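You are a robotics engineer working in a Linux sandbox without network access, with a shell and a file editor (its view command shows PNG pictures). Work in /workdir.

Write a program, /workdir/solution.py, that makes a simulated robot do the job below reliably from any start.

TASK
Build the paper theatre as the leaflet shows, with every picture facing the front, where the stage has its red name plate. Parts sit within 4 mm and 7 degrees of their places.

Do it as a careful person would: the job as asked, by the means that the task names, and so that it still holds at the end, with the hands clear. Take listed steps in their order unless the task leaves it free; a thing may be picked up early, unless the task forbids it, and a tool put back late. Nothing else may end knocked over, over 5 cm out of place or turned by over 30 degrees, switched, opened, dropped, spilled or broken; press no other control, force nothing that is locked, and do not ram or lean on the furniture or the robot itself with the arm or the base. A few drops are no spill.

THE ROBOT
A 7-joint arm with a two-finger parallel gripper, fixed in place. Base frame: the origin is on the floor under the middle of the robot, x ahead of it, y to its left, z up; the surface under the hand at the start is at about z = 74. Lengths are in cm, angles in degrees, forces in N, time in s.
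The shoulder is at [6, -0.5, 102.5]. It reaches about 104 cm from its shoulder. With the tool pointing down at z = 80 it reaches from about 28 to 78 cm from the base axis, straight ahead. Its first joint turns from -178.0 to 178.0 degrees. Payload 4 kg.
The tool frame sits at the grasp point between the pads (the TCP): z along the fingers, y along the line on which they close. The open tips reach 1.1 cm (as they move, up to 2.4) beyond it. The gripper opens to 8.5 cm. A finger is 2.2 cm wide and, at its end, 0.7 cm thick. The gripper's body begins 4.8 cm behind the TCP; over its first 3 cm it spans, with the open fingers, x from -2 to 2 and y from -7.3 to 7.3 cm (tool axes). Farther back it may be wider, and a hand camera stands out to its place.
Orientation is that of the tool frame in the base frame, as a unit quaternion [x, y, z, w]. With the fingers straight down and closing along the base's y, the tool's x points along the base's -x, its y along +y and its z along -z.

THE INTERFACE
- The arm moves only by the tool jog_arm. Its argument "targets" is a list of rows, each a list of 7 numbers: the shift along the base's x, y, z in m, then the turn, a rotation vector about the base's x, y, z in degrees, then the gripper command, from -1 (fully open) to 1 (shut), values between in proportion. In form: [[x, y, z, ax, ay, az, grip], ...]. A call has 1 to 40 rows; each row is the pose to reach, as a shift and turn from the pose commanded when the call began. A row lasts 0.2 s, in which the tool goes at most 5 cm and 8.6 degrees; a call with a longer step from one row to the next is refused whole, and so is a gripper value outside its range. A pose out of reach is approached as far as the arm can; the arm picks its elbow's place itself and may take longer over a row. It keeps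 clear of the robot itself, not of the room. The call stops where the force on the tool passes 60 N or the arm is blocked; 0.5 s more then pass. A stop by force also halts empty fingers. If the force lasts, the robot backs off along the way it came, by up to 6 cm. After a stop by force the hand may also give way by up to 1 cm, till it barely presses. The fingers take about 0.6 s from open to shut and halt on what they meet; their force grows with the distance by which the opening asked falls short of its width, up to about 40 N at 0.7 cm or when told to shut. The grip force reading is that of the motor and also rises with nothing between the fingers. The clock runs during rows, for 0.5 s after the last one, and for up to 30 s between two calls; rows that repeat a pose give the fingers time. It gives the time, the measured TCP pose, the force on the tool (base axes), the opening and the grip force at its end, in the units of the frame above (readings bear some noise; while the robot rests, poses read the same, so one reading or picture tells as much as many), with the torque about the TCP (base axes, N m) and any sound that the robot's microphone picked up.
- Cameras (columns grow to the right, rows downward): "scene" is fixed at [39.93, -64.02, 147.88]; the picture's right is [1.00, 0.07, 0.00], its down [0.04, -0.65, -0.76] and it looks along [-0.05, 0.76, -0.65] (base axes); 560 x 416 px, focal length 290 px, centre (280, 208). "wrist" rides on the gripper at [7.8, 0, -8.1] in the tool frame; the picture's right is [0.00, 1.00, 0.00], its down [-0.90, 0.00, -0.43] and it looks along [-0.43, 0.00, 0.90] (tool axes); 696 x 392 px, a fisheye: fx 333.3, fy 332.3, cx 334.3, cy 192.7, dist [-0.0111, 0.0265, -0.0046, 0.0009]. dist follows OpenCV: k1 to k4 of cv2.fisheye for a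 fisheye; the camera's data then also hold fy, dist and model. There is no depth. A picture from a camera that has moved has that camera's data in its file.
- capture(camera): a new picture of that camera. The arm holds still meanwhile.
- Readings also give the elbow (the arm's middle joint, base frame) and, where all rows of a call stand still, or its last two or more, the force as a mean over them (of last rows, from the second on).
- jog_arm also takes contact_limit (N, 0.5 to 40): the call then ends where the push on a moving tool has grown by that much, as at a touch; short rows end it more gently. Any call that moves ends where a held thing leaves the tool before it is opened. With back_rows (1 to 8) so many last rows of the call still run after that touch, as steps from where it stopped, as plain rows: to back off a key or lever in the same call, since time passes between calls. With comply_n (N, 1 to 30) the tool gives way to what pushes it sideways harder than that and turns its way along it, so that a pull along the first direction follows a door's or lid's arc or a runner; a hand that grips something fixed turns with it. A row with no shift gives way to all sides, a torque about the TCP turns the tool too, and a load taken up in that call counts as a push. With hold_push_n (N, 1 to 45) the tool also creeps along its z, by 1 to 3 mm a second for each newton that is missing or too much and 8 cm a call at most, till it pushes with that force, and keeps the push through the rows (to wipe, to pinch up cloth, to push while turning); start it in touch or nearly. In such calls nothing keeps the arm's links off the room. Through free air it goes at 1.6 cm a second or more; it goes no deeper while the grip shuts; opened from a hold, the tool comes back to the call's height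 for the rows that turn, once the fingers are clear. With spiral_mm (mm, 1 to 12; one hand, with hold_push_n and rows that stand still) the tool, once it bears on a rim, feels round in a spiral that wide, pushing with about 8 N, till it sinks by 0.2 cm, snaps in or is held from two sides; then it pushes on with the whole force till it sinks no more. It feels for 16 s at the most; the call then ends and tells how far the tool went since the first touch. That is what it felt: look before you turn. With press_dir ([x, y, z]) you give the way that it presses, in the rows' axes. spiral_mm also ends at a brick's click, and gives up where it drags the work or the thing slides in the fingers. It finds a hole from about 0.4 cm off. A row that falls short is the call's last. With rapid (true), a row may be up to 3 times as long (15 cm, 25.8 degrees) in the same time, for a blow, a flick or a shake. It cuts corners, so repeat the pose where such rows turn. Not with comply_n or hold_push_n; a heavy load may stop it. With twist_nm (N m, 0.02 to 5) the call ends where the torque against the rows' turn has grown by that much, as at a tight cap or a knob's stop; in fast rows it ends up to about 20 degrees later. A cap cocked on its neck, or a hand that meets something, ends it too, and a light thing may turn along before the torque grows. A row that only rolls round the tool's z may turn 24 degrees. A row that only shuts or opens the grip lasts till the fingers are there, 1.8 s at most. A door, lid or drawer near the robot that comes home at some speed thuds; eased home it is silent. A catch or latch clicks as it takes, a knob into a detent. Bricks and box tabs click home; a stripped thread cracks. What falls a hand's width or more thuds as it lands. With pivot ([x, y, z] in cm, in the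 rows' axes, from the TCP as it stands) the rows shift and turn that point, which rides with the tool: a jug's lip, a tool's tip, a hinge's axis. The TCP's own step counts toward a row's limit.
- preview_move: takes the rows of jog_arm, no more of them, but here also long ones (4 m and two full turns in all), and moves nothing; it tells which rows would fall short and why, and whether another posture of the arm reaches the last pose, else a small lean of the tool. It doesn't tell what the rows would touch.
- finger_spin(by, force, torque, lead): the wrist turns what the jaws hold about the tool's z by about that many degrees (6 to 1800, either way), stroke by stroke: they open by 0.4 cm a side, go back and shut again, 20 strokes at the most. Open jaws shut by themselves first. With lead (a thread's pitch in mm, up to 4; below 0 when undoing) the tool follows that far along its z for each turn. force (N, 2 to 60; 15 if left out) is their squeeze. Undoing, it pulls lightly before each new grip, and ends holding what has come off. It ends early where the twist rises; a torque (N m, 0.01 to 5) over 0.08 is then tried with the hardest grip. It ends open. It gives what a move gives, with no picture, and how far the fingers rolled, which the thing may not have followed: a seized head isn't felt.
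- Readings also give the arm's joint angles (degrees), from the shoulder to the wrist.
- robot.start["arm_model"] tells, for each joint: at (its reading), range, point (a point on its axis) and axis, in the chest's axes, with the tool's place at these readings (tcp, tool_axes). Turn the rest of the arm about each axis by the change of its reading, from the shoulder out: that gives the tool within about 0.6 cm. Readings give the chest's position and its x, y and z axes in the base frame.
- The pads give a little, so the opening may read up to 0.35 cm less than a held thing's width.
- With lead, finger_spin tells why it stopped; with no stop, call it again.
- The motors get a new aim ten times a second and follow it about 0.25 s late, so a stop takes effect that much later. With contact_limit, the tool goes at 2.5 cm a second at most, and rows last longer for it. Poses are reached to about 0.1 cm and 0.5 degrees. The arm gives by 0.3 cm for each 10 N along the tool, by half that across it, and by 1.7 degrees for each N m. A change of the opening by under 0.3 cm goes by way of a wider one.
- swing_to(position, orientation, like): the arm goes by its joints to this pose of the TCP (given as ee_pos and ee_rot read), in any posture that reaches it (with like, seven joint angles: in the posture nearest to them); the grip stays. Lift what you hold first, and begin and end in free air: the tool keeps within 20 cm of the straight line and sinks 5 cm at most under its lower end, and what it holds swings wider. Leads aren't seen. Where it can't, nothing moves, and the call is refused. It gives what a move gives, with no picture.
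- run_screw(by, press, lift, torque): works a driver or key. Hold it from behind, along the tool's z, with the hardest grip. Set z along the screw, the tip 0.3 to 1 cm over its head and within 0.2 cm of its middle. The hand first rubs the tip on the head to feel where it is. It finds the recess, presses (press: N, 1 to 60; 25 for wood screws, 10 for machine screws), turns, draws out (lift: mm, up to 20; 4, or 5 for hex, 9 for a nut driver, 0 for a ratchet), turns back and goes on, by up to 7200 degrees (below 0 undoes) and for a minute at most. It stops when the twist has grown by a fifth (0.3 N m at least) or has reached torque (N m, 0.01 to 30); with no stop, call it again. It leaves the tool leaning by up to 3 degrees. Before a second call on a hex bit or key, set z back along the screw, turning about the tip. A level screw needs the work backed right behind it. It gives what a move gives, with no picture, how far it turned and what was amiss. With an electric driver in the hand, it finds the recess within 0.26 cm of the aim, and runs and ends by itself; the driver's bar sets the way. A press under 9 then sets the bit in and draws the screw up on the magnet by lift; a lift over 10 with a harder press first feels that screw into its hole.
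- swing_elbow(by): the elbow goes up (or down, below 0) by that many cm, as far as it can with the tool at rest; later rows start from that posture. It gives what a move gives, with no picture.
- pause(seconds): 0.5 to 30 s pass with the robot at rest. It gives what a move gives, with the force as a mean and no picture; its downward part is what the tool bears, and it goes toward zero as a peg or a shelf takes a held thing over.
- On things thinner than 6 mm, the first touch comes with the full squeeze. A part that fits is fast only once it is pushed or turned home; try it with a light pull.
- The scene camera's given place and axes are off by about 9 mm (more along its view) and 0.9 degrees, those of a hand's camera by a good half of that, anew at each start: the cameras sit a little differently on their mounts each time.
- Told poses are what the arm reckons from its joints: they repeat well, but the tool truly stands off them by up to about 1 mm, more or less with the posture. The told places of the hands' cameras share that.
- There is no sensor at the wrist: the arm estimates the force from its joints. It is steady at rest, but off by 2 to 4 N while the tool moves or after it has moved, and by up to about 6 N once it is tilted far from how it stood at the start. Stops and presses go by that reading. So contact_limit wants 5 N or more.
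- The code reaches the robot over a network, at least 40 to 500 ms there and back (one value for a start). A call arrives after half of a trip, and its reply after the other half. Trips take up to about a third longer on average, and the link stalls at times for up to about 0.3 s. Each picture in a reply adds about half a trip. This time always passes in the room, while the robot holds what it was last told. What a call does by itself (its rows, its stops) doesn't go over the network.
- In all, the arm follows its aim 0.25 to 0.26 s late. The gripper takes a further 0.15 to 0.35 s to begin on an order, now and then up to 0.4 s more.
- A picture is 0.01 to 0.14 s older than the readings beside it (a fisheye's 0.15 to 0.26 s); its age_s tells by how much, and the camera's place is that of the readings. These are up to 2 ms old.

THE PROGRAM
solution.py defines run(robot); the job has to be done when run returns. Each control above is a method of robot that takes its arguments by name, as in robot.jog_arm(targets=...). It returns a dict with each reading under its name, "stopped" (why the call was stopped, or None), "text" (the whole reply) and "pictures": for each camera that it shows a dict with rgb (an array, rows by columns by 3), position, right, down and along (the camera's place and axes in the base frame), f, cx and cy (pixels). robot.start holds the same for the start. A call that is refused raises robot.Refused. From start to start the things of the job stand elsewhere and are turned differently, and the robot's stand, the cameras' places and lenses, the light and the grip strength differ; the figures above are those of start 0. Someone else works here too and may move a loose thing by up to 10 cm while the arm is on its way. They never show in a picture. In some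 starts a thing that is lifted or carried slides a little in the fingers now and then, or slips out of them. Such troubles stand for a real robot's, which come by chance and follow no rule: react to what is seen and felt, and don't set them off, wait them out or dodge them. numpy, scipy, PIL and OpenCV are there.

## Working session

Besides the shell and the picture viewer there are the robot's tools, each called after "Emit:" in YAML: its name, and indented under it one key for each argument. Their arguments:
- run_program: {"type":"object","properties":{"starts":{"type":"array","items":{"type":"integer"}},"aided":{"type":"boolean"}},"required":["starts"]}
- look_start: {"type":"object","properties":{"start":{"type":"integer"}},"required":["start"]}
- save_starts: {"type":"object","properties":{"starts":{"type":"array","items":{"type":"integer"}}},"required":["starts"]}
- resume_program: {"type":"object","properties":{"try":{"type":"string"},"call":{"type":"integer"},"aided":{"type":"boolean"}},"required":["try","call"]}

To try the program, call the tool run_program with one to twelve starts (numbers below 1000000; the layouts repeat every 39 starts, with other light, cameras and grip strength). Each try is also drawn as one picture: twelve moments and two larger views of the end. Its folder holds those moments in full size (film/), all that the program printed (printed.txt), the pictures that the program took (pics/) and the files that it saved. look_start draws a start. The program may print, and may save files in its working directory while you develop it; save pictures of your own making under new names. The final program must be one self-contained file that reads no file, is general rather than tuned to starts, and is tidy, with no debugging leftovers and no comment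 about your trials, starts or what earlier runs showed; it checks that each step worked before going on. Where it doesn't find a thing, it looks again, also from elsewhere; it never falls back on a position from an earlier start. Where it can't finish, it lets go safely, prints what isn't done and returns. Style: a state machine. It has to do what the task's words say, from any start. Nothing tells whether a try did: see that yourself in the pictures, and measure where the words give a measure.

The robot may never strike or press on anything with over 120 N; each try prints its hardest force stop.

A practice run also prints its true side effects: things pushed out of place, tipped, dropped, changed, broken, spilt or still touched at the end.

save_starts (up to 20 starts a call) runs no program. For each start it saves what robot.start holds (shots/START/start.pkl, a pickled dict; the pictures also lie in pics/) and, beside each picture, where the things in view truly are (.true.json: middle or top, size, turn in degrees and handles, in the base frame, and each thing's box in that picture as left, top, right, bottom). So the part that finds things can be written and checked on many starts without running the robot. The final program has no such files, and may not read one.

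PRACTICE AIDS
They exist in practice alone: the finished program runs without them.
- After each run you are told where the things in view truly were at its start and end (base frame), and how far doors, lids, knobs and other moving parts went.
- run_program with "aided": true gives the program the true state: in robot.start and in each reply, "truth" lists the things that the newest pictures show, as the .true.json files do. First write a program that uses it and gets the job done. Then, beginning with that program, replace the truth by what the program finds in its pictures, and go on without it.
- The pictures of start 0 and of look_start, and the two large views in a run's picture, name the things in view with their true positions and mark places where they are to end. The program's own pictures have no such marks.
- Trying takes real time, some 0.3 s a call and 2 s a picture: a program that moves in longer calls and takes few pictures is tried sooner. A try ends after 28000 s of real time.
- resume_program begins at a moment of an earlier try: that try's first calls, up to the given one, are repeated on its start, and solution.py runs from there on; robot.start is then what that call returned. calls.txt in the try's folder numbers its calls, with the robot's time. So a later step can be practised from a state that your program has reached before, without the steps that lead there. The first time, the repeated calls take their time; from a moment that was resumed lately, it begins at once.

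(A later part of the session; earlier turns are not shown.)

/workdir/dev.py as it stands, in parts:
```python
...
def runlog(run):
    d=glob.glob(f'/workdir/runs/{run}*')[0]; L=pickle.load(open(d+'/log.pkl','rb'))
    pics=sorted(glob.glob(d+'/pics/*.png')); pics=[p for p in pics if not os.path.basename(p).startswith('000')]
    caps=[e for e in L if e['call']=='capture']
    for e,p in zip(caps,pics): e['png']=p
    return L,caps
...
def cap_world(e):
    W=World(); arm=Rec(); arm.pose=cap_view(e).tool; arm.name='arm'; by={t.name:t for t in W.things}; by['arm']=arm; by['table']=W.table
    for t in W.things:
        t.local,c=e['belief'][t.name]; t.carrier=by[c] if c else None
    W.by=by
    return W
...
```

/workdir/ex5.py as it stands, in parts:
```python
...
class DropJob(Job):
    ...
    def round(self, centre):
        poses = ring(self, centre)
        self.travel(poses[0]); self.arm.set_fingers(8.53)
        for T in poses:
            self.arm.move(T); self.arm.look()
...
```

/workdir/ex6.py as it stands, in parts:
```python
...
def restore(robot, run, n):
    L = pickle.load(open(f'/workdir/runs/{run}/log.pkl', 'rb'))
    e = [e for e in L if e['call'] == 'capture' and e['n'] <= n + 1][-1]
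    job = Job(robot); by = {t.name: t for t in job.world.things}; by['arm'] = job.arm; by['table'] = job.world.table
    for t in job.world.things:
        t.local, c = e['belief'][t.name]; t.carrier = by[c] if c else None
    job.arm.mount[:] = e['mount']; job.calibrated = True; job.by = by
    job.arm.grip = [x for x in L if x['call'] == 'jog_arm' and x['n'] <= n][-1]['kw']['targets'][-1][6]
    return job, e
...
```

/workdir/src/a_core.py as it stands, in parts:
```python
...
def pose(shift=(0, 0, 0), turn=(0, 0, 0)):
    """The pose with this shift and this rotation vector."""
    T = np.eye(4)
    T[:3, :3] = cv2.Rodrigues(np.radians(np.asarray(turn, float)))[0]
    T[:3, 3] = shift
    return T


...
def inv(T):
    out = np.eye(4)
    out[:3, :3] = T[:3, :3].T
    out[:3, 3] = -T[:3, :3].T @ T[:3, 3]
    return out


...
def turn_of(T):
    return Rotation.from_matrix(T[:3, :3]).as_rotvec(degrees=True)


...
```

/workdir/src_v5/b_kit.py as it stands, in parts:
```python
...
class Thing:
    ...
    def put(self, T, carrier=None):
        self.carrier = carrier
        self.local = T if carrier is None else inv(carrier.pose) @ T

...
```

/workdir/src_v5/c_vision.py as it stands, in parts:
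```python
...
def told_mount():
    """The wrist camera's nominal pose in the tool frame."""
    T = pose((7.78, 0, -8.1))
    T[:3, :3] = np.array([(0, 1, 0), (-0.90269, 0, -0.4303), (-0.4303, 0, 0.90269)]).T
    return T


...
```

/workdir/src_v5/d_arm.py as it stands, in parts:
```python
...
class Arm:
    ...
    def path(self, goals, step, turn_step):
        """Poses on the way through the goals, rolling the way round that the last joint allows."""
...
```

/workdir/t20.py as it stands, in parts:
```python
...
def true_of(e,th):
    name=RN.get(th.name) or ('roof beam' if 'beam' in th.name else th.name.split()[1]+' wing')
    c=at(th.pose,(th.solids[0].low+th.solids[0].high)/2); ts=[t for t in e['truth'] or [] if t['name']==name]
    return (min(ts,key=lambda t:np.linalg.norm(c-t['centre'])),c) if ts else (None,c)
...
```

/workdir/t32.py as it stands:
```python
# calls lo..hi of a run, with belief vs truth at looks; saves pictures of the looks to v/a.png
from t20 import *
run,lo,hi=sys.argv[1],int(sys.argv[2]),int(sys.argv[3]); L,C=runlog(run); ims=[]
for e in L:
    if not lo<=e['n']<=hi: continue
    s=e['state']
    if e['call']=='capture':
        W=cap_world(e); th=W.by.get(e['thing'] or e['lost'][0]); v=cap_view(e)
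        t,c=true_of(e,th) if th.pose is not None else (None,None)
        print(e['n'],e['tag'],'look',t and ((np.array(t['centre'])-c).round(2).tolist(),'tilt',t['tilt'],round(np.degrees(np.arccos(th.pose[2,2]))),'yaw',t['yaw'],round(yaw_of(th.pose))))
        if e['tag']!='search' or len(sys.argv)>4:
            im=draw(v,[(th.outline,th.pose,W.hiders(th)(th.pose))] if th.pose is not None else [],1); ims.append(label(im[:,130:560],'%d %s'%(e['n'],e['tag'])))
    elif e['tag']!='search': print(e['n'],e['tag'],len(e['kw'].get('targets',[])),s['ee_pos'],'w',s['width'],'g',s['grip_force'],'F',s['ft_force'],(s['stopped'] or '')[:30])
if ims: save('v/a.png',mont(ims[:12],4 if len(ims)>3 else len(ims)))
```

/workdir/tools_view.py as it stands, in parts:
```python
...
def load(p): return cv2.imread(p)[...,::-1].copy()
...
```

Emit:
run_program:
  starts: [157,158,159,160,161,162]
  aided: true

```text
start 157: the program ran to its end; ended at 839 s after 492 calls; force stops 0; side effects: none; picture: runs/028_start157/film.png
truly, at the start (base frame, cm): theatre stage middle [63.5, 14.6, 75.3], turned -92.0 degrees; fountain figure middle [52.5, 41.0, 78.2], turned -90.0 degrees; armchair figure middle [52.5, 47.4, 78.0], turned -90.0 degrees; flower urn figure middle [58.5, 41.1, 78.0], turned -90.0 degrees; dancer figure middle [58.5, 47.4, 78.7], turned -90.0 degrees; footlight strip middle [64.5, 44.2, 76.7], turned -90.0 degrees; garden backdrop middle [70.3, -10.9, 81.2], turned -89.0 degrees; tree wing middle [56.7, -6.1, 81.0], turned -89.0 degrees; tree wing middle [57.0, -16.3, 81.0], turned -89.0 degrees; column wing middle [49.9, -5.6, 81.0], turned -89.0 degrees; column wing middle [50.2, -17.0, 81.0], turned -89.0 degrees; stage arch middle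 [63.4, -11.0, 81.2], turned -89.0 degrees; roof beam middle [57.5, 34.5, 75.9], turned -90.0 degrees; roof beam middle [51.4, 18.0, 75.1], turned 8.0 degrees; roof crest middle [71.0, 40.0, 77.2], turned -90.0 degrees; figure board middle [61.0, 40.0, 74.9], turned -90.0 degrees
truly, at the end (base frame, cm): theatre stage middle [63.5, 14.6, 75.3], turned -92.0 degrees; fountain figure middle [67.7, 14.5, 78.7], turned -92.0 degrees; armchair figure middle [65.0, 17.2, 78.4], turned -92.0 degrees; flower urn figure middle [64.8, 12.0, 78.4], turned -92.0 degrees; dancer figure middle [61.9, 14.7, 79.2], turned -92.0 degrees; footlight strip middle [56.3, 14.8, 77.1], turned -92.0 degrees; garden backdrop middle [70.5, 14.4, 81.6], turned -92.0 degrees; tree wing middle [67.9, 21.2, 81.4], turned -92.0 degrees; tree wing middle [67.5, 7.8, 81.4], turned -92.0 degrees; column wing middle [65.1, 21.9, 81.4], turned -92.0 degrees; column wing middle [64.7, 7.3, 81.4], turned -92.0 degrees; stage arch middle [59.1, 14.8, 81.6], turned -92.0 degrees; roof beam middle [65.0, 22.8, 87.7], turned -92.0 degrees; roof beam middle [64.6, 6.4, 87.7], turned -92.0 degrees; roof crest middle [60.5, 14.8, 89.7], turned -92.0 degrees
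<295 miss first bea>mmmmmm<341 note_miss>put_back first bea><343 put_back>lower_back first bea><346 lower_back>search first bea><379 miss first bea>mmmmmThe theatre is built.
clock 838.9 cpu 59 calls 492

start 158: the program ran to its end; ended at 1392 s after 850 calls; force stops 0; side effects: none; picture: runs/028_start158/film.png
truly, at the start (base frame, cm): theatre stage middle [54.5, 0.3, 75.3], turned 95.0 degrees; fountain figure middle [47.0, 29.2, 78.2], turned -95.0 degrees; armchair figure middle [47.6, 35.5, 78.0], turned -95.0 degrees; flower urn figure middle [53.0, 28.6, 78.0], turned -95.0 degrees; dancer figure middle [53.5, 35.0, 78.7], turned -95.0 degrees; footlight strip middle [59.2, 31.2, 76.7], turned -95.0 degrees; garden backdrop middle [66.1, -26.0, 81.2], turned -90.0 degrees; tree wing middle [52.6, -20.9, 81.0], turned -90.0 degrees; tree wing middle [52.6, -31.1, 81.0], turned -90.0 degrees; column wing middle [45.8, -20.3, 81.0], turned -90.0 degrees; column wing middle [45.8, -31.7, 81.0], turned -90.0 degrees; stage arch middle [59.2, -26.0, 81.2], turned -90.0 degrees; roof beam middle [41.5, 35.6, 75.6], turned -166.0 degrees; roof beam middle [71.7, 33.9, 74.6], turned -22.0 degrees; roof crest middle [65.3, 26.5, 77.2], turned -95.0 degrees; figure board middle [55.4, 27.4, 74.9], turned -95.0 degrees
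truly, at the end (base frame, cm): theatre stage middle [54.3, 0.5, 75.3], turned 97.0 degrees; fountain figure middle [50.2, 0.0, 78.7], turned 97.0 degrees; armchair figure middle [53.2, -2.2, 78.4], turned 96.0 degrees; flower urn figure middle [52.6, 2.9, 78.4], turned 97.0 degrees; dancer figure middle [55.9, 0.7, 79.2], turned 96.0 degrees; footlight strip middle [61.5, 1.3, 77.1], turned 97.0 degrees; garden backdrop middle [47.6, -0.3, 81.6], turned 97.0 degrees; tree wing middle [51.1, -6.7, 81.4], turned 97.0 degrees; tree wing middle [49.1, 6.6, 81.4], turned 97.0 degrees; column wing middle [54.0, -6.9, 81.4], turned 97.0 degrees; column wing middle [51.8, 7.5, 81.4], turned 97.0 degrees; stage arch middle [58.9, 1.1, 81.6], turned 97.0 degrees; roof beam middle [52.7, 8.6, 88.5], turned 97.0 degrees; roof beam middle [54.4, -7.7, 87.7], turned 97.0 degrees; roof crest middle [65.4, 26.5, 77.2], turned -95.0 degrees; figure board middle [55.4, 27.4, 74.9], turned -95.0 degrees
<33 calibrate_camera>survey ><349 miss first bea>m<386 miss second be>m<407 verify>search second be><431 lift>lower_back second be><434 lower_back>search second be><457 lift>lower_back second be><460 lower_back>search second be><483 lift>lower_back second be><486 lower_back>search second be><511 carry>put_back second be><513 put_back>lower_back second be><516 lower_back>search second be><541 carry>search stage><844 search>put_back second be><846 put_back>lower_back second be>Stopped: could not find the stage. Not in place: crest, second beam.
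clock 1392.1 cpu 160 calls 850

start 159: the program ran to its end; ended at 878 s after 499 calls; force stops 0; side effects: none; picture: runs/028_start159/film.png
truly, at the start (base frame, cm): theatre stage middle [62.5, 5.2, 75.3], turned 89.0 degrees; fountain figure middle [54.1, 31.5, 78.2], turned -91.0 degrees; armchair figure middle [54.2, 37.9, 78.0], turned -91.0 degrees; flower urn figure middle [60.1, 31.5, 78.0], turned -91.0 degrees; dancer figure middle [60.2, 37.8, 78.7], turned -91.0 degrees; footlight strip middle [66.1, 34.5, 76.7], turned -91.0 degrees; garden backdrop middle [69.6, -20.0, 81.2], turned -88.0 degrees; tree wing middle [56.0, -15.4, 81.0], turned -88.0 degrees; tree wing middle [56.4, -25.6, 81.0], turned -88.0 degrees; column wing middle [49.1, -15.1, 81.0], turned -88.0 degrees; column wing middle [49.6, -26.5, 81.0], turned -88.0 degrees; stage arch middle [62.7, -20.3, 81.2], turned -88.0 degrees; roof beam middle [46.4, 16.3, 75.1], turned -173.0 degrees; roof beam middle [58.9, 20.5, 75.9], turned -91.0 degrees; roof crest middle [72.6, 30.2, 77.2], turned -91.0 degrees; figure board middle [62.6, 30.4, 74.9], turned -91.0 degrees
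truly, at the end (base frame, cm): theatre stage middle [62.5, 5.2, 75.3], turned 88.0 degrees; armchair figure middle [61.0, 2.7, 78.4], turned 88.0 degrees; flower urn figure middle [61.2, 7.8, 78.4], turned 88.0 degrees; dancer figure middle [64.1, 5.1, 79.2], turned 88.0 degrees; footlight strip middle [69.7, 4.9, 77.1], turned 88.0 degrees; garden backdrop middle [55.5, 5.4, 81.6], turned 88.0 degrees; tree wing middle [58.1, -1.4, 81.4], turned 89.0 degrees; tree wing middle [58.5, 12.0, 81.4], turned 87.0 degrees; column wing middle [60.9, -2.1, 81.4], turned 89.0 degrees; column wing middle [61.4, 12.5, 81.4], turned 87.0 degrees; stage arch middle [67.0, 5.1, 81.6], turned 88.0 degrees; roof beam middle [61.5, 13.5, 87.7], turned 88.0 degrees; roof beam middle [61.0, -3.0, 87.7], turned 88.0 degrees; roof crest middle [65.6, 5.1, 89.7], turned 88.0 degrees
<300 miss first bea>m<337 miss second be>mmmmmm<378 note_miss>put_back second be><380 put_back>lower_back second be><383 lower_back>search second be><402 approach>search second be><421 approach>search second be>The theatre is built.
clock 878.1 cpu 61 calls 499

start 160: the program ran to its end; ended at 671 s after 407 calls; force stops 0; side effects: none; picture: runs/028_start160/film.png
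truly, at the start (base frame, cm): theatre stage middle [57.5, 14.3, 75.3], turned -159.0 degrees; fountain figure middle [52.5, 41.0, 78.2], turned -90.0 degrees; armchair figure middle [52.5, 47.4, 78.0], turned -90.0 degrees; flower urn figure middle [58.5, 41.1, 78.0], turned -90.0 degrees; dancer figure middle [58.5, 47.4, 78.7], turned -90.0 degrees; footlight strip middle [64.5, 44.2, 76.7], turned -90.0 degrees; garden backdrop middle [71.0, -11.0, 81.2], turned -90.0 degrees; tree wing middle [57.6, -5.9, 81.0], turned -90.0 degrees; tree wing middle [57.6, -16.1, 81.0], turned -90.0 degrees; column wing middle [50.8, -5.3, 81.0], turned -90.0 degrees; column wing middle [50.8, -16.7, 81.0], turned -90.0 degrees; stage arch middle [64.2, -11.0, 81.2], turned -90.0 degrees; roof beam middle [50.4, 31.9, 75.9], turned -79.0 degrees; roof beam middle [58.8, 60.9, 75.1], turned 64.0 degrees; roof crest middle [71.0, 40.0, 77.2], turned -90.0 degrees; scenery board middle [61.0, -11.0, 74.9], turned -90.0 degrees
truly, at the end (base frame, cm): theatre stage middle [57.5, 14.3, 75.3], turned -159.0 degrees; fountain figure middle [59.0, 10.3, 78.7], turned -159.0 degrees; armchair figure middle [60.5, 13.9, 78.4], turned -159.0 degrees; flower urn figure middle [55.7, 12.0, 78.4], turned -159.0 degrees; dancer figure middle [57.0, 15.8, 79.2], turned -159.0 degrees; footlight strip middle [54.9, 21.0, 77.1], turned -159.0 degrees; garden backdrop middle [60.0, 7.7, 81.6], turned -159.0 degrees; tree wing middle [65.3, 12.8, 81.4], turned -159.0 degrees; tree wing middle [52.8, 7.9, 81.4], turned -159.0 degrees; column wing middle [64.9, 15.6, 81.4], turned -159.0 degrees; column wing middle [51.2, 10.3, 81.4], turned -159.0 degrees; stage arch middle [56.0, 18.4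, 81.6], turned -159.0 degrees; roof beam middle [50.3, 10.1, 87.7], turned -159.0 degrees; roof beam middle [65.7, 16.0, 87.7], turned -159.0 degrees; roof crest middle [56.4, 17.1, 89.7], turned -159.0 degrees
<286 lift>lower_back first bea><289 lower_back>search first bea>The theatre is built.
clock 670.5 cpu 65 calls 407

start 161: the program ran to its end; ended at 1030 s after 636 calls; force stops 0; side effects: none; picture: runs/028_start161/film.png
truly, at the start (base frame, cm): theatre stage middle [46.2, -11.0, 75.3], turned 79.0 degrees; fountain figure middle [41.1, 18.1, 78.2], turned -82.0 degrees; armchair figure middle [40.2, 24.4, 78.0], turned -82.0 degrees; flower urn figure middle [47.1, 18.9, 78.0], turned -82.0 degrees; dancer figure middle [46.2, 25.2, 78.7], turned -82.0 degrees; footlight strip middle [52.6, 22.9, 76.7], turned -82.0 degrees; garden backdrop middle [61.1, -36.0, 81.2], turned -90.0 degrees; tree wing middle [47.6, -30.9, 81.0], turned -90.0 degrees; tree wing middle [47.6, -41.1, 81.0], turned -90.0 degrees; column wing middle [40.8, -30.3, 81.0], turned -90.0 degrees; column wing middle [40.8, -41.7, 81.0], turned -90.0 degrees; stage arch middle [54.2, -36.0, 81.2], turned -90.0 degrees; roof beam middle [79.3, 13.5, 75.1], turned -2.0 degrees; roof beam middle [64.4, -11.1, 75.1], turned -175.0 degrees; roof crest middle [59.6, 19.7, 77.2], turned -82.0 degrees; figure board middle [49.7, 18.3, 74.9], turned -82.0 degrees
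truly, at the end (base frame, cm): theatre stage middle [46.2, -11.0, 75.3], turned 79.0 degrees; fountain figure middle [42.1, -10.2, 78.7], turned 79.0 degrees; armchair figure middle [44.3, -13.3, 78.4], turned 79.0 degrees; flower urn figure middle [45.3, -8.2, 78.4], turned 79.0 degrees; dancer figure middle [47.8, -11.3, 79.2], turned 79.0 degrees; footlight strip middle [53.3, -12.3, 77.1], turned 79.0 degrees; garden backdrop middle [39.3, -9.7, 81.6], turned 79.0 degrees; tree wing middle [40.8, -16.8, 81.4], turned 80.0 degrees; tree wing middle [43.4, -3.6, 81.4], turned 78.0 degrees; column wing middle [43.5, -17.9, 81.4], turned 80.0 degrees; column wing middle [46.2, -3.6, 81.4], turned 78.0 degrees; stage arch middle [50.5, -11.8, 81.6], turned 79.0 degrees; roof beam middle [46.5, -2.6, 87.7], turned 79.0 degrees; roof beam middle [43.4, -18.8, 87.7], turned 79.0 degrees; roof crest middle [48.9, -11.5, 90.2], turned 81.0 degrees
[249 carry right col LEFT]<250 carry>search right col><285 release>search right col><323 release>search right col><358 release>search right col><404 lift>lower_back first bea><407 lower_back>search first bea><481 miss second be>m<519 miss crest>mmmmmmmmmmmThe theatre is built.
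clock 1030.1 cpu 128 calls 636

start 162: the program ran to its end; ended at 1201 s after 593 calls; force stops 0; side effects: none; picture: runs/028_start162/film.png
truly, at the start (base frame, cm): theatre stage middle [58.0, -1.1, 75.3], turned -95.0 degrees; fountain figure middle [47.5, 26.0, 78.2], turned -90.0 degrees; armchair figure middle [47.5, 32.4, 78.0], turned -90.0 degrees; flower urn figure middle [53.5, 26.0, 78.0], turned -90.0 degrees; dancer figure middle [53.5, 32.4, 78.7], turned -90.0 degrees; footlight strip middle [59.5, 29.2, 76.7], turned -90.0 degrees; garden backdrop middle [66.0, -26.0, 81.2], turned -90.0 degrees; tree wing middle [52.6, -20.9, 81.0], turned -90.0 degrees; tree wing middle [52.6, -31.1, 81.0], turned -90.0 degrees; column wing middle [45.8, -20.3, 81.0], turned -90.0 degrees; column wing middle [45.8, -31.7, 81.0], turned -90.0 degrees; stage arch middle [59.2, -26.0, 81.2], turned -90.0 degrees; roof beam middle [65.8, 50.3, 75.1], turned 59.0 degrees; roof beam middle [42.5, 5.1, 75.1], turned 29.0 degrees; roof crest middle [66.0, 25.0, 77.2], turned -90.0 degrees; figure board middle [56.0, 25.0, 74.9], turned -90.0 degrees
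truly, at the end (base frame, cm): theatre stage middle [58.0, -1.1, 75.3], turned -95.0 degrees; fountain figure middle [62.2, -1.5, 78.7], turned -95.0 degrees; dancer figure middle [56.4, -0.9, 79.2], turned -95.0 degrees; footlight strip middle [50.8, -0.4, 77.1], turned -95.0 degrees; garden backdrop middle [65.0, -1.7, 81.6], turned -95.0 degrees; tree wing middle [62.8, 5.3, 81.4], turned -95.0 degrees; tree wing middle [61.6, -8.1, 81.4], turned -95.0 degrees; column wing middle [60.0, 6.1, 81.4], turned -95.0 degrees; column wing middle [58.7, -8.5, 81.4], turned -95.0 degrees; stage arch middle [53.6, -0.7, 81.6], turned -95.0 degrees; roof beam middle [58.6, -9.4, 87.7], turned -95.0 degrees; roof beam middle [60.0, 7.0, 87.7], turned -95.0 degrees; roof crest middle [55.0, -0.8, 89.7], turned -95.0 degrees; scenery board middle [56.0, -26.0, 74.9], turned -90.0 degrees
[65 carry armchair LEFT]<66 carry>search armchair>[118 grip armchair LEFT]<122 grip>search armchair><148 lift>search armchair><184 release>search armchair><221 miss armchair><231 release>search armchair><266 release>search armchair><562 miss crest>The theatre is built.
clock 1201.0 cpu 283 calls 593
```

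```bash
cd /workdir; export OMP_NUM_THREADS=1 OPENBLAS_NUM_THREADS=1; cat t20.py; timeout 200 python3 t32.py 028_start157 278 312
```

```text
# in-hand pose of the held thing by truth, per look: offset of true centre from belief, in the tool frame
from dev import *
RN={v:k for k,v in NAMES.items()}
def true_of(e,th):
    name=RN.get(th.name) or ('roof beam' if 'beam' in th.name else th.name.split()[1]+' wing')
    c=at(th.pose,(th.solids[0].low+th.solids[0].high)/2); ts=[t for t in e['truth'] or [] if t['name']==name]
    return (min(ts,key=lambda t:np.linalg.norm(c-t['centre'])),c) if ts else (None,c)
if __name__=='__main__':
  for run in sys.argv[1:]:
    L,C=runlog(run); print(run,'grip',np.median([e['state']['grip_force'] for e in C if e['tag']=='align'])); last=None; 
    for e in C:
        W=cap_world(e); th=W.by.get(e['thing'])
        if th is None or getattr(th.carrier,'name','')!='arm': continue
        t,c=true_of(e,th)
        if t is None: continue
        d=W.by['arm'].pose[:3,:3].T@(np.array(t['centre'])-c); key=(e['thing'],)
        if last is None or last[0]!=key: last=(key,d,t['tilt']); 
        if np.linalg.norm(d-last[1])>0.22 or abs(t['tilt']-last[2])>=2 and 'beam' not in e['thing'] and e['tag']!='carry':
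            print('  ',e['n'],e['tag'],e['thing'],'was',last[1].round(2),last[2],'now',d.round(2),'tilt',t['tilt']); last=(key,d,t['tilt'])
278 approach 1 [51.19, 19.55, 92.99] w 2.4 g 0.1 F [0.5, 0.3, -0.9] 
279 approach look ([0.07, -0.06, 0.0], 'tilt', 0, 0, 'yaw', 8.0, 98)
280 approach 6 [51.13, 19.66, 79.69] w 2.4 g 0.0 F [-0.4, 1.1, -0.9] 
281 approach look ([0.09, -0.19, -0.1], 'tilt', 0, 0, 'yaw', 8.0, 98)
282 grip 6 [51.07, 19.82, 77.82] w 2.4 g 0.0 F [-0.2, 0.7, -0.4] 
283 grip 1 [51.08, 19.82, 77.85] w 1.2 g 43.2 F [0.1, 0.8, -0.7] 
284 lift 6 [51.01, 19.81, 79.78] w 1.2 g 42.5 F [0.1, 1.4, -1.9] 
285 lift look ([0.08, -0.3, -0.24], 'tilt', 0, 0, 'yaw', 8.0, 98)
286 carry 20 [65.94, 6.31, 94.31] w 1.2 g 42.8 F [-0.4, 0.0, 0.5] 
287 carry look ([-0.3, 0.05, -0.17], 'tilt', 1, 0, 'yaw', -92.0, -2)
288 carry 3 [66.03, 6.36, 94.38] w 1.2 g 42.9 F [-1.3, 0.4, -0.1] 
289 align look ([-0.31, 0.0, -0.14], 'tilt', 1, 0, 'yaw', -92.0, -2)
290 align 6 [65.92, 6.4, 92.16] w 1.2 g 42.6 F [0.1, 0.3, -1.4] 
291 align look ([-0.3, -0.04, -0.12], 'tilt', 1, 0, 'yaw', -92.0, -2)
292 align 2 [65.93, 6.35, 91.79] w 1.2 g 42.3 F [-1.0, 2.2, -1.1] 
293 align look ([-0.31, 0.01, -0.15], 'tilt', 1, 0, 'yaw', -92.0, -2)
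294 insert 11 [66.18, 6.33, 91.07] w 1.2 g 42.6 F [-0.5, 1.3, 10.2] 
295 note_miss 6 [66.01, 6.33, 92.43] w 1.2 g 43.0 F [-0.2, 0.0, -1.0] 
296 align look ([-0.27, 0.02, -0.33], 'tilt', 4, 0, 'yaw', -92.0, -2)
297 align 2 [66.19, 6.37, 92.13] w 1.2 g 43.5 F [0.6, 0.3, -1.2] 
298 align look ([-0.46, -0.01, -0.18], 'tilt', 1, 0, 'yaw', -92.0, -2)
299 align 2 [66.1, 6.3, 91.79] w 1.2 g 42.4 F [-0.7, 0.9, -1.7] 
300 align look ([-0.37, -0.05, -0.14], 'tilt', 1, 0, 'yaw', -92.0, -2)
301 insert 11 [66.31, 6.34, 91.12] w 1.2 g 42.7 F [0.0, 0.9, 0.9] stopped in row 11: the force o
302 note_miss 6 [66.32, 6.37, 93.29] w 1.2 g 43.0 F [0.5, 0.0, 0.6] 
303 align look ([-0.33, -0.02, -0.33], 'tilt', 5, 1, 'yaw', -92.0, -2)
304 align 4 [65.63, 6.38, 92.21] w 1.2 g 43.2 F [-1.1, -0.1, 0.4] 
305 align look ([-0.53, -0.02, -0.18], 'tilt', 1, 0, 'yaw', -92.0, -2)
306 align 4 [64.81, 6.33, 91.74] w 1.2 g 42.1 F [1.5, 0.0, 2.2] 
307 align look ([-1.27, 0.04, -0.32], 'tilt', 2, 1, 'yaw', -92.0, -2)
308 insert 13 [65.82, 6.42, 91.47] w 1.2 g 42.6 F [0.4, 0.6, -0.8] stopped in row 12: the force o
309 note_miss 6 [65.69, 6.35, 93.58] w 1.2 g 42.7 F [-0.6, 0.2, -0.4] 
310 align look ([-0.5, 0.0, -0.12], 'tilt', 1, 1, 'yaw', -92.0, -2)
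311 align 5 [65.87, 6.19, 92.12] w 1.2 g 42.8 F [-0.9, 1.2, 0.6] 
312 align look ([-0.44, -0.04, -0.18], 'tilt', 0, 0, 'yaw', -92.0, -2)
```

View /workdir/v/a.png

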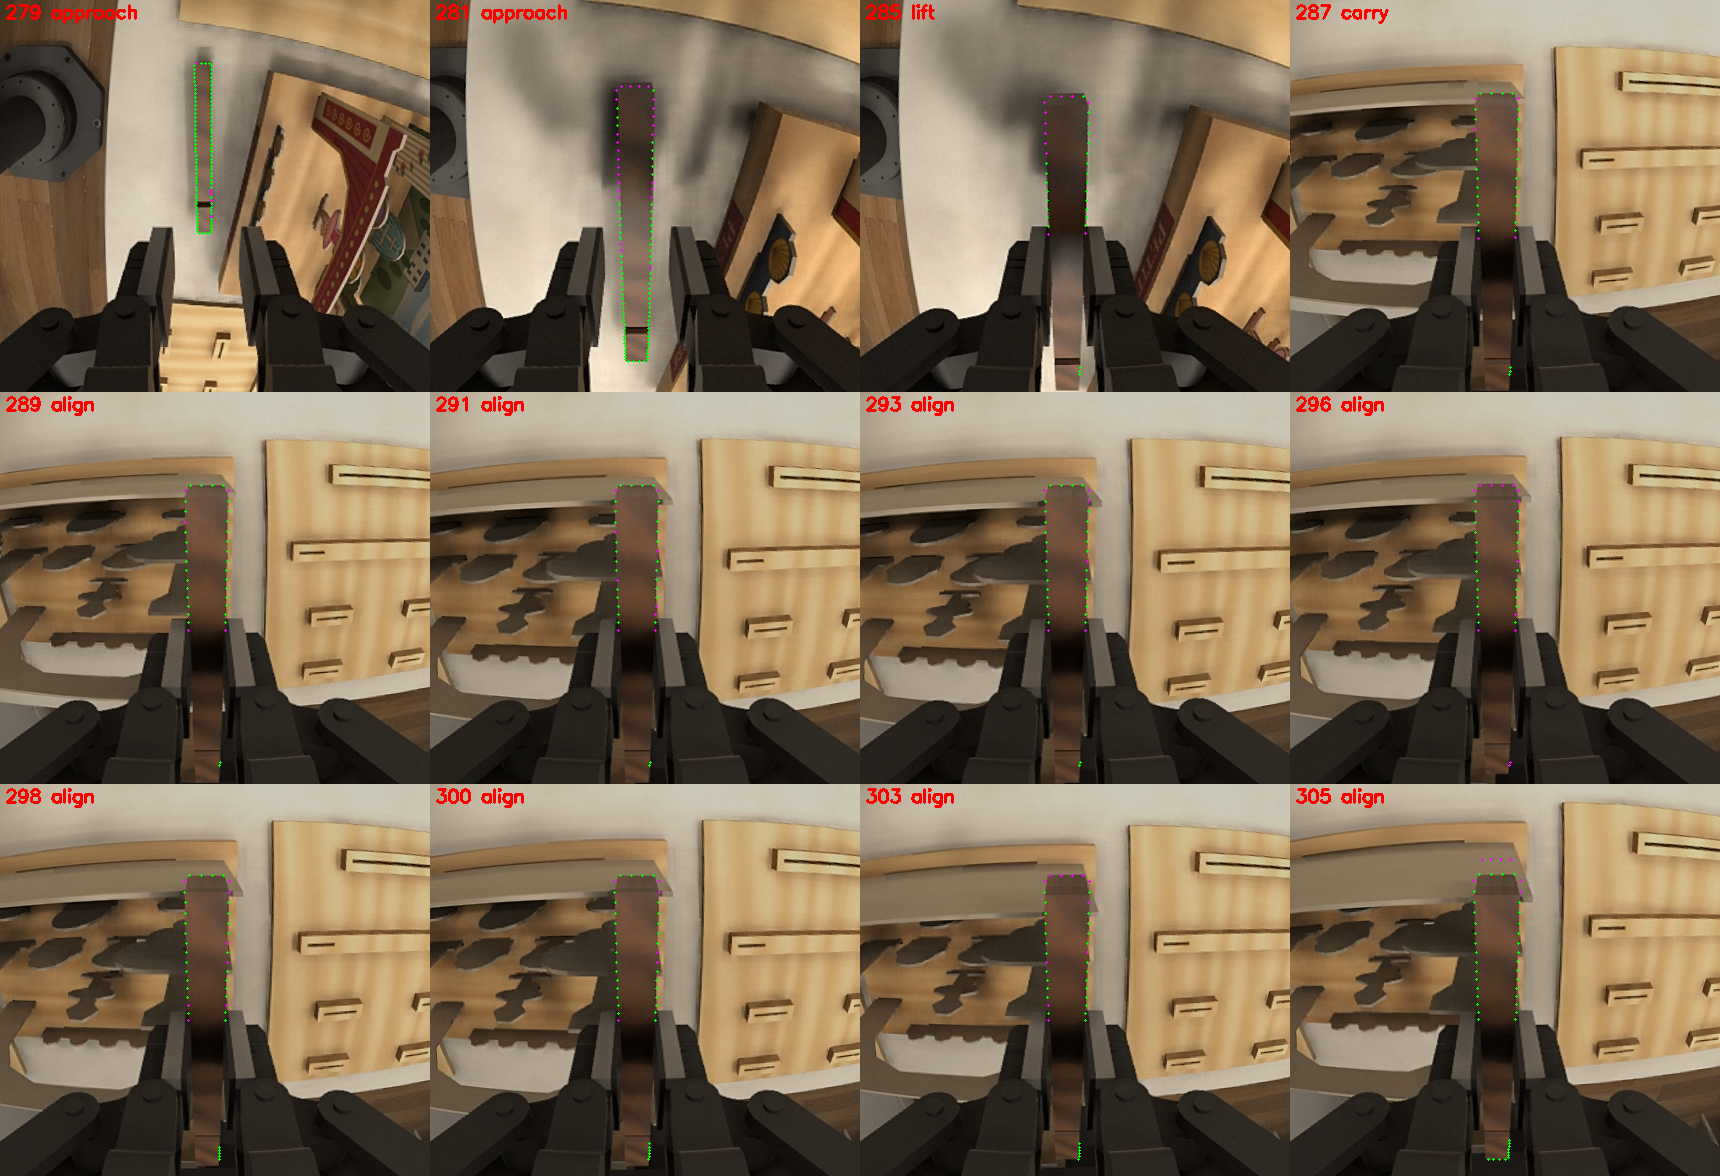

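```bash
cd /workdir; cat src/c_vision.py | head -215
```

```text
# ------------------------------------------------------------------ seeing


def told_mount():
    """The wrist camera's nominal pose in the tool frame."""
    T = pose((7.78, 0, -8.1))
    T[:3, :3] = np.array([(0, 1, 0), (-0.90269, 0, -0.4303), (-0.4303, 0, 0.90269)]).T
    return T


def told_tool_axes(picture):
    """The tool's axes as the camera's data give them, which is finer than the readings do."""
    axes = np.array([picture["right"], picture["down"], picture["along"]], float).T
    return Rotation.from_matrix(axes @ told_mount()[:3, :3].T).as_matrix()


class View:
    """A picture of the wrist camera.  `mount` is shared by all views and gets calibrated."""

    def __init__(self, picture, tool, opening, mount):
        self.lens, self.tool, self.opening, self.mount = picture, tool, opening, mount
        rgb = picture["rgb"].astype(np.float32)
        self.rgb = rgb * (200 / max(np.percentile(rgb.max(2), 85), 30))
        pixels = self.rgb[::4, ::4].reshape(-1, 3)
        palest = pixels.min(1)
        self.white = pixels[palest >= np.percentile(palest, 92)].mean(0)
        self.hand = [(block, tool @ block.place) for block in
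                     (box(*ranges) for ranges in [PALM, *finger_blocks(opening)])]

    @property
    def camera(self):
        return self.tool @ self.mount

    def project(self, points, camera=None):
        p = at(inv(self.camera if camera is None else camera), points)
        radius = np.hypot(p[..., 0], p[..., 1]) + 1e-9
        angle = np.minimum(np.arctan2(radius, p[..., 2]), 1.5)
        bent = angle * np.polyval([*np.asarray(self.lens["dist"])[::-1], 1], angle ** 2) / radius
        return np.stack([self.lens["f"] * bent * p[..., 0] + self.lens["cx"],
                         self.lens["fy"] * bent * p[..., 1] + self.lens["cy"]], -1)

    def rays(self, uv):
        """The directions, in the base frame, in which these pixels look."""
        spot = (uv - (self.lens["cx"], self.lens["cy"])) / (self.lens["f"], self.lens["fy"])
        angles = np.linspace(0, 1.5, 300)
        bent = angles * np.polyval([*np.asarray(self.lens["dist"])[::-1], 1], angles ** 2)
        angle = np.interp(np.linalg.norm(spot, axis=-1, keepdims=True), bent, angles)
        return np.concatenate([unit(spot) * np.sin(angle), np.cos(angle)], -1) @ self.camera[:3, :3].T

    def shows(self, points, solids=(), margin=0.08):
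        """Which of these points are in the picture and hidden by neither the hand nor the solids.
        With None for the solids, the hand hides nothing either."""
        uv = self.project(points)
        rows, columns = self.rgb.shape[:2]
        seen = (uv > 4).all(1) & (uv < (columns - 5, rows - 5)).all(1)
        seen &= np.hypot(uv[:, 0] - self.lens["cx"], uv[:, 1] - self.lens["cy"]) < 1.04 * self.lens["f"]
        eye = self.camera[:3, 3]
        for group, gap in ((self.hand, 0.25), (solids, margin)) if solids is not None else ():
            for solid, T in group:
                if seen.any():
                    back = inv(T)
                    seen[seen] = ~solid.blocks(at(back, eye), at(back, points[seen]), gap)
        return seen

    def colours(self, points):
        return bilinear(self.rgb, self.project(points))


class Trace:
    """The model edges that one view shows, and how strong an edge the picture has beside each."""

    STEP = 0.5

    def __init__(self, view, edges, T, solids, reach):
        placed = shifted(T, edges)
        sight = unit(view.camera[:3, 3] - placed[:, 0])
        facing = np.maximum((sight * placed[:, 2]).sum(1), (sight * placed[:, 3]).sum(1)) > 0.12
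        keep = facing & (np.abs((sight * placed[:, 1]).sum(1)) < 0.96)
        keep[keep] = view.shows(placed[keep, 0], solids)
        self.view, self.edges, placed = view, edges[keep], placed[keep]
        self.uv = view.project(placed[:, 0])
        along = unit(view.project(placed[:, 0] + 0.01 * placed[:, 1]) - self.uv)
        self.normal = along[:, ::-1] * (-1, 1)
        pad = 8
        offsets = np.arange(-round(reach / self.STEP) - pad, round(reach / self.STEP) + pad + 1) * self.STEP
        spots = self.uv[:, None] + offsets[:, None] * self.normal[:, None]
        profile = sum(bilinear(view.rgb, spots + k * along[:, None]) for k in (-1.5, -0.5, 0.5, 1.5)) / 4
        steps = np.linalg.norm(gaussian_filter1d(profile, 1.4, axis=1, order=1), axis=2)
        grooves = 3 * np.maximum(gaussian_filter1d(profile.mean(2), 3.0, axis=1, order=2), 0)
        self.strength = np.where(self.edges[:, 4, :1] > 0, grooves, steps)[:, pad:-pad]
        self.offsets = offsets[pad:-pad]

    def peaks(self):
        """For each sample: how far off the picture's edge lies (pixels), and how clear it is (0 to 1)."""
        s = self.strength
        crest = (s[:, 1:-1] >= s[:, :-2]) & (s[:, 1:-1] > s[:, 2:])
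        nearness = np.exp(-0.5 * (self.offsets[1:-1] / self.offsets[-1]) ** 2 * 2)
        best = (np.sqrt(s[:, 1:-1]) * crest * nearness).argmax(1)
        row = np.arange(len(s))
        a, b, c = s[row, best], s[row, best + 1], s[row, best + 2]
        offset = self.offsets[best + 1] + np.clip(0.5 * (a - c) / np.minimum(a - 2 * b + c, -1e-6), -1, 1) * self.STEP
        return offset, crest[row, best] * b ** 2 / (b ** 2 + 3.0 ** 2)

    def slide(self, T, camera=None):
        """How far each sample moves across its edge if the thing stood at T (pixels)."""
        return ((self.view.project(at(T, self.edges[:, 0]), camera) - self.uv) * self.normal).sum(1)


def nudged(T, change):
    return T @ pose(change[:3], change[3:])


def robust_step(jacobian, offset, clarity, spread, drift, scale):
    """The change that best explains the offsets.  `spread` is what is expected of each
    unknown beforehand (0 keeps it fixed) and `drift` how far it has gone already."""
    free = spread > 0
    J, prior = jacobian[:, free], 1 / spread[free] ** 2
    change = np.zeros(J.shape[1])
    for width in scale * np.array([2, 1.5, 1, 1, 1]):
        weight = clarity / (1 + ((offset - J @ change) / width) ** 2) ** 2
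        information = J.T @ (J * weight[:, None]) + np.diag(prior)
        change = np.linalg.solve(information, J.T @ (weight * offset) - prior * drift[free])
    full = np.zeros(len(spread))
    full[free] = change
    return full


class Fit:
    """A pose found in pictures.  `match` is the share of the `count` edge samples in view that agree
    with it, and `support` that share among those which tell its place along x, y and z."""

    def __init__(self, T, match=0.0, count=0, support=(0, 0, 0)):
        self.pose, self.match, self.count, self.support = T, match, count, support


FLAT = (1.0, 1.0, 0, 0, 0, 3.0)


def level_spread(T, rise=0.0, tilt=0.0):
    """Like FLAT, for a thing that lies on any of its faces and may be a little raised or tilted."""
    up = np.abs(T[2, :3]) > 0.75
    return np.concatenate([np.where(up, rise, 1.0), np.where(up, 3.0, tilt)])


def seek(edges, T, views, solids, shift, turn):
    """The pose, within this shift and turn on the table, at which most edges meet the picture's."""
    about = lambda x, y, yaw: pose(T[:3, 3] + (x, y, 0)) @ pose(turn=(0, 0, yaw)) @ pose(-T[:3, 3]) @ T
    pixel = min(np.linalg.norm(view.camera[:3, 3] - T[:3, 3]) for view in views) / views[0].lens["f"]
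    size = np.linalg.norm(edges[:, 0], axis=1).max()
    cell = max(1.5 * pixel, shift / 10)
    grid = np.stack(np.meshgrid(*(np.linspace(-span, span, 2 * int(np.ceil(span / step)) + 1) for span, step in
                                  ((shift, cell), (shift, cell), (turn, np.degrees(1.4 * cell / size))))), -1)
    grid = grid.reshape(-1, 3).astype(np.float32)
    total = np.zeros(len(grid), np.float32)
    for view in views:
        trace = Trace(view, edges[::1 + len(edges) // 900], T, solids, 1.3 * (shift + size * np.radians(turn)) / pixel)
        if not len(trace.uv):
            continue
        score = trace.strength / (trace.strength + 5.0)
        score = maximum_filter1d(score - uniform_filter1d(score, 21, axis=1), int(2 * cell / pixel) | 1, axis=1)
        slopes = np.array([trace.slide(about(*step)) / 0.05 for step in 0.05 * np.eye(3)], np.float32)
        index = np.clip(grid @ slopes / Trace.STEP + score.shape[1] / 2, 0, score.shape[1] - 1).astype(np.int32)
        total += score[np.arange(len(score)), index].sum(1)
    return about(*grid[total.argmax()])


def fit(edges, T, views, solids, spread=FLAT, reaches=(5, 3, 2)):
    """Brings the model's edges onto the pictures', starting from the pose T.
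    `solids` is a function that gives what may hide them while the thing stands at a pose."""
    spread, drift = np.array(spread, float), np.zeros(6)
    for reach in reaches:
        traces = [Trace(view, edges, T, solids(T), reach) for view in views]
        traces = [trace for trace in traces if len(trace.uv)]
        if sum(len(trace.uv) for trace in traces) < 8:
            return Fit(T)
        offset, clarity = np.concatenate([trace.peaks() for trace in traces], 1)
        jacobian = np.array([np.concatenate([trace.slide(nudged(T, step)) for trace in traces]) / 0.02
                             for step in 0.02 * np.eye(6)]).T
        change = robust_step(jacobian, offset, clarity, spread, drift, reach / 2.2)
        T, drift = nudged(T, change), drift + change
    agree = clarity * (np.abs(offset - jacobian @ change) < 1.0)
    leverage = jacobian[:, :3] ** 2
    return Fit(T, agree.mean(), len(agree), agree @ leverage / (leverage.sum(0) + 1e-9))


FINGER_GAP = line((1.1, 0, -0.6), (1.1, 0, 2.0), 0.05, (1, 0, 0), (1, 0, 0), groove=True)


def calibrate(mount, edges, T, views, solids):
    """Adjusts the camera's mount, in place, till all views agree on the thing's pose and on where
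    the shut fingers meet.  Each view may be a little off its told pose.  Gives the thing's pose."""
    alone = [max((fit(edges, seek(edges, pose((0, 0, z)) @ T, [view], [], 2.0, 3.0), [view], solids,
                      (1, 1, 1, 0.5, 0.5, 2), (7, 5, 3, 2)) for z in (-1.4, 0, 1.4)), key=lambda own: own.match)
             for view in views]
    traces = [Trace(view, edges, own.pose, solids(own.pose), 2) for view, own in zip(views, alone) if own.match > 0.45]
    if len(traces) < 5:
        return Fit(T)
    views = [trace.view for trace in traces]
    spread = np.array([*FLAT, 1.0, 1.0, 1.0, 0.6, 0.6, 0.6] + [0.06] * 6 * len(views))
    drift, steps = np.zeros(len(spread)), 0.02 * np.eye(6)
    for scale in (20, 8, 3, 1.5, 1, 0.9, 0.9):
        offset, clarity, jacobian = [], [], []
        for i, view in enumerate(views):
            own = Trace(view, edges, T, solids(T), 2.5) if scale <= 1 else traces[i]
            gap = [Trace(view, FINGER_GAP, view.tool, None, 4)] if scale <= 1 and view.opening < 0.1 else []
            for trace, place in zip([own] + gap, (T, view.tool)):
                now, (found, clear) = trace.slide(place), trace.peaks()
                rows = np.zeros((len(now), len(spread)))
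                rows[:, 6:12] = np.array([trace.slide(place, nudged(view.camera, step)) - now for step in steps]).T / 0.02
                if trace is own:
                    rows[:, :6] = np.array([trace.slide(nudged(T, step)) - now for step in steps]).T / 0.02
                    rows[:, 12 + 6 * i:18 + 6 * i] = rows[:, 6:12]
                offset, clarity, jacobian = offset + [found - now], clarity + [clear], jacobian + [rows]
```

```bash
cd /workdir; export OMP_NUM_THREADS=1 OPENBLAS_NUM_THREADS=1; cat > t34.py <<'E'
# beam belief error in the tool frame, per look (belief after that look = belief at next capture)
from t20 import *
for d in sorted(glob.glob('/workdir/runs/'+sys.argv[1])):
    run=os.path.basename(d); L,C=runlog(run); m=C[-1]['mount']; D=inv(told_mount())@m
    print(run,'mount shift',(m[:3,3]-told_mount()[:3,3]).round(2),'turn',turn_of(m@inv(told_mount())).round(2))
    row=''; last=None
    for e,nx in zip(C,C[1:]):
        if 'beam' not in e['thing'] or e['tag'] not in('approach','lift','carry'): continue
        W=cap_world(e); th=W.by[e['thing']]; loc,car=nx['belief'][th.name]
        if loc is None: continue
        if car=='arm' and e['tag']=='approach':
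            T=W.by['arm'].pose; th.put(cap_world(nx).by['arm'].pose@loc); th.put(pose((0,0,-1.95))@th.pose)
        else: th.local=loc; th.carrier=W.by[car] if car else None
        t,c=true_of(e,th)
        if t is None: continue
        dd=W.by['arm'].pose[:3,:3].T@(np.array(t['centre'])-c)
        if e['tag']=='approach' and last!='approach': row+='\n   %d %s'%(e['n'],e['thing'][:3])
        row+=' %s(%.2f %.2f %.2f)'%(e['tag'][0],*dd); last=e['tag']
    print(row[1:])
E
timeout 500 python3 t34.py '028_*'
```

```text
028_start157 mount shift [-0.76 -0.08  0.5 ] turn [-0.18 -0.28  0.27]
   279 fir a(-0.20 0.06 0.10) a(-0.32 0.13 0.19) l(-0.35 0.03 0.17) c(-0.32 -0.04 0.16) c(-0.39 0.01 0.22)
   363 fir a(-0.14 0.08 0.09) a(-0.22 0.04 0.28) l(-0.25 0.04 0.17) c(-0.32 -0.02 0.11) c(-0.24 0.00 0.14)
   431 sec a(0.03 0.07 -0.06) a(0.05 0.05 0.04) l(-0.12 0.03 0.08) c(-0.18 -0.03 0.09)
028_start158 mount shift [-0.4   0.03 -0.08] turn [-1.01  0.02  0.29]
   296 fir a(0.01 0.03 -0.03) a(0.02 0.09 -0.05) l(0.07 0.10 -0.08) c(0.12 0.04 -0.03)
   314 fir a(0.09 -0.06 -0.14) a(0.07 -0.10 0.02) l(0.09 0.02 -0.08) c(-2.14 -0.03 -2.22)
   333 fir a(2.57 0.03 0.11) a(2.57 -0.05 0.19) l(2.47 -0.05 0.13) c(-0.49 0.01 -0.08)
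   370 sec a(-0.03 -0.03 0.22) a(-0.02 -0.02 0.13) l(0.02 -0.02 -0.04) c(-0.78 -0.02 -0.02)
   424 sec a(-0.09 0.06 0.05) a(-0.07 0.04 0.09) l(-0.54 0.02 -1.92)
   450 sec a(-0.05 0.04 0.13) a(-0.15 0.09 0.18) l(-0.57 -0.11 -1.81)
   476 sec a(-0.11 -0.03 0.17) a(-0.14 0.00 0.25) l(-0.51 -0.07 -1.89)
   502 sec a(-0.08 0.02 0.14) a(-0.06 -0.01 0.21) l(3.04 -0.03 0.73) c(2.05 0.10 -3.61)
   532 sec a(-0.05 -0.01 0.15) a(-0.14 0.01 0.23) l(3.00 -0.01 0.73) c(2.97 -0.04 0.76)
028_start159 mount shift [-0.38  0.33 -0.59] turn [-0.    0.14 -0.01]
   284 fir a(-0.26 0.02 0.07) a(-0.16 0.02 0.01) l(-0.32 -0.01 -0.04) c(-2.16 -0.02 -0.03)
   321 sec a(-0.08 0.09 0.16) a(-0.12 0.08 0.25) l(-0.41 0.09 0.62) c(-2.55 -0.03 0.03)
   399 sec a(-0.07 0.10 0.08) a(-0.07 0.10 0.08) a(-0.08 0.08 0.14) a(-0.08 0.09 0.14) a(-0.03 0.10 0.13) a(-0.17 0.08 0.18) l(-0.35 0.08 -0.05) c(-2.51 -0.04 -0.04)
028_start160 mount shift [ 0.19 -0.01 -0.46] turn [-0.02  0.13 -0.11]
   279 fir a(-0.20 -0.36 0.15) a(0.07 -0.11 -0.17) l(-0.02 -0.82 -1.63)
   305 fir a(-0.25 -0.37 0.16) a(-0.09 -0.04 -0.25) l(-0.02 -0.01 0.14) c(-2.95 -0.00 0.04)
   323 fir a(-0.11 -0.04 0.15) a(0.08 -0.03 0.10) l(0.17 -0.05 -0.35) c(0.07 0.01 -0.22)
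   346 sec a(0.09 -0.10 0.00) a(0.06 -0.02 0.05) l(0.05 -0.03 -0.08) c(0.01 -0.03 -0.06)
028_start161 mount shift [ 0.48 -0.41 -0.53] turn [-0.22  0.05  0.24]
   397 fir a(-0.28 0.04 0.15) a(0.03 -0.01 0.03) l(0.00 0.03 -2.00)
   424 fir a(-0.21 0.02 0.03) a(0.07 -0.03 0.05) l(0.06 -0.05 0.03) c(-2.78 -0.04 -0.02)
   447 sec a(-0.07 -0.00 0.13) a(0.03 -0.03 0.06) l(-0.21 -0.06 0.09) c(-0.26 0.00 -0.04)
   465 sec a(-0.27 0.04 0.03) a(0.01 -0.04 0.10) l(0.02 -0.07 -0.04) c(0.11 -0.01 -0.14)
028_start162 mount shift [-0.42 -0.25  0.17] turn [ 0.02 -0.18 -0.24]
   481 fir a(0.01 -0.04 0.03) a(-0.04 0.10 0.11) l(0.15 0.02 -0.02) c(0.33 0.03 -0.08)
   500 fir a(0.04 -0.05 -0.03) a(-0.02 -0.06 -0.01) l(-0.09 -0.04 0.00) c(-0.12 0.16 0.12)
   523 sec a(-0.02 0.03 0.01) a(-0.04 0.02 0.09) l(-0.06 -0.08 0.04) c(-0.10 0.05 0.02)
```

```bash
cd /workdir; sed -n 215,232p src/c_vision.py; sed -n 70,100p dev.py; python3 -c "
import pickle
L=pickle.load(open('/workdir/runs/028_start157/log.pkl','rb'))
e=[e for e in L if e['n']==281][0]; print([t for t in e['truth'] if t['name'] in('roof beam','theatre stage')]); print(e['lens'])"
```

```text
                offset, clarity, jacobian = offset + [found - now], clarity + [clear], jacobian + [rows]
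        offset, clarity, jacobian = map(np.concatenate, (offset, clarity, jacobian))
        change = robust_step(jacobian, offset, clarity, spread, drift, scale)
        T, drift = nudged(T, change[:6]), drift + change
        mount[:] = nudged(mount, change[6:12])
        for view, slip in zip(views, change[12:].reshape(-1, 6)):
            view.tool = nudged(view.camera, slip) @ inv(mount)
    agree = clarity * (np.abs(offset - jacobian @ change) < 1.0)
    return Fit(T, agree.mean(), len(agree))


def woodiness(colours):
    """High on the yellow wood of stage and boards, low on the table.  Colours are relative to white."""
    yellow = np.log(colours[..., :2].mean(-1) / colours[..., 2])
    return np.clip((yellow - 0.06) / 0.3, 0, 1) * np.clip(colours[..., 0] / 0.25 - 0.6, 0, 1)


def beam_look(colours):
    caps=[e for e in L if e['call']=='capture']
    for e,p in zip(caps,pics): e['png']=p
    return L,caps
def cap_view(e,mount=None):
    p=dict(e['lens']); p['rgb']=load(e['png']); return view_of(p,e['state'],e['mount'].copy() if mount is None else mount)
def cap_world(e):
    W=World(); arm=Rec(); arm.pose=cap_view(e).tool; arm.name='arm'; by={t.name:t for t in W.things}; by['arm']=arm; by['table']=W.table
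    for t in W.things:
        t.local,c=e['belief'][t.name]; t.carrier=by[c] if c else None
    W.by=by
    return W
def label(im,t):
    im=im.copy(); cv2.putText(im,t,(5,18),0,.6,(255,0,0),2); return im
[{'name': 'theatre stage', 'centre': [63.5, 14.6, 75.3], 'size': [20.8, 16.8, 2.6], 'yaw': -92.0, 'tilt': 0, 'foot_top_z': [74.0, 76.6]}, {'name': 'roof beam', 'centre': [57.5, 34.5, 75.9], 'size': [1.2, 14.2, 2.2], 'yaw': -90.0, 'tilt': 0, 'foot_top_z': [74.8, 77.0]}, {'name': 'roof beam', 'centre': [51.4, 18.0, 75.1], 'size': [1.2, 14.2, 2.2], 'yaw': 8.0, 'tilt': 0, 'foot_top_z': [74.0, 76.2]}]
{'position': array([50.12, 27.34, 87.8 ]), 'right': array([ 0.9894,  0.1453, -0.0031]), 'down': array([ 0.1325, -0.8922,  0.4317]), 'along': array([ 0.06  , -0.4275, -0.902 ]), 'f': 333.3, 'cx': 334.3, 'cy': 192.7, 'fy': 332.3, 'dist': array([-0.0111,  0.0265, -0.0046,  0.0009]), 'model': 'fisheye', 'age_s': 0.235}
```

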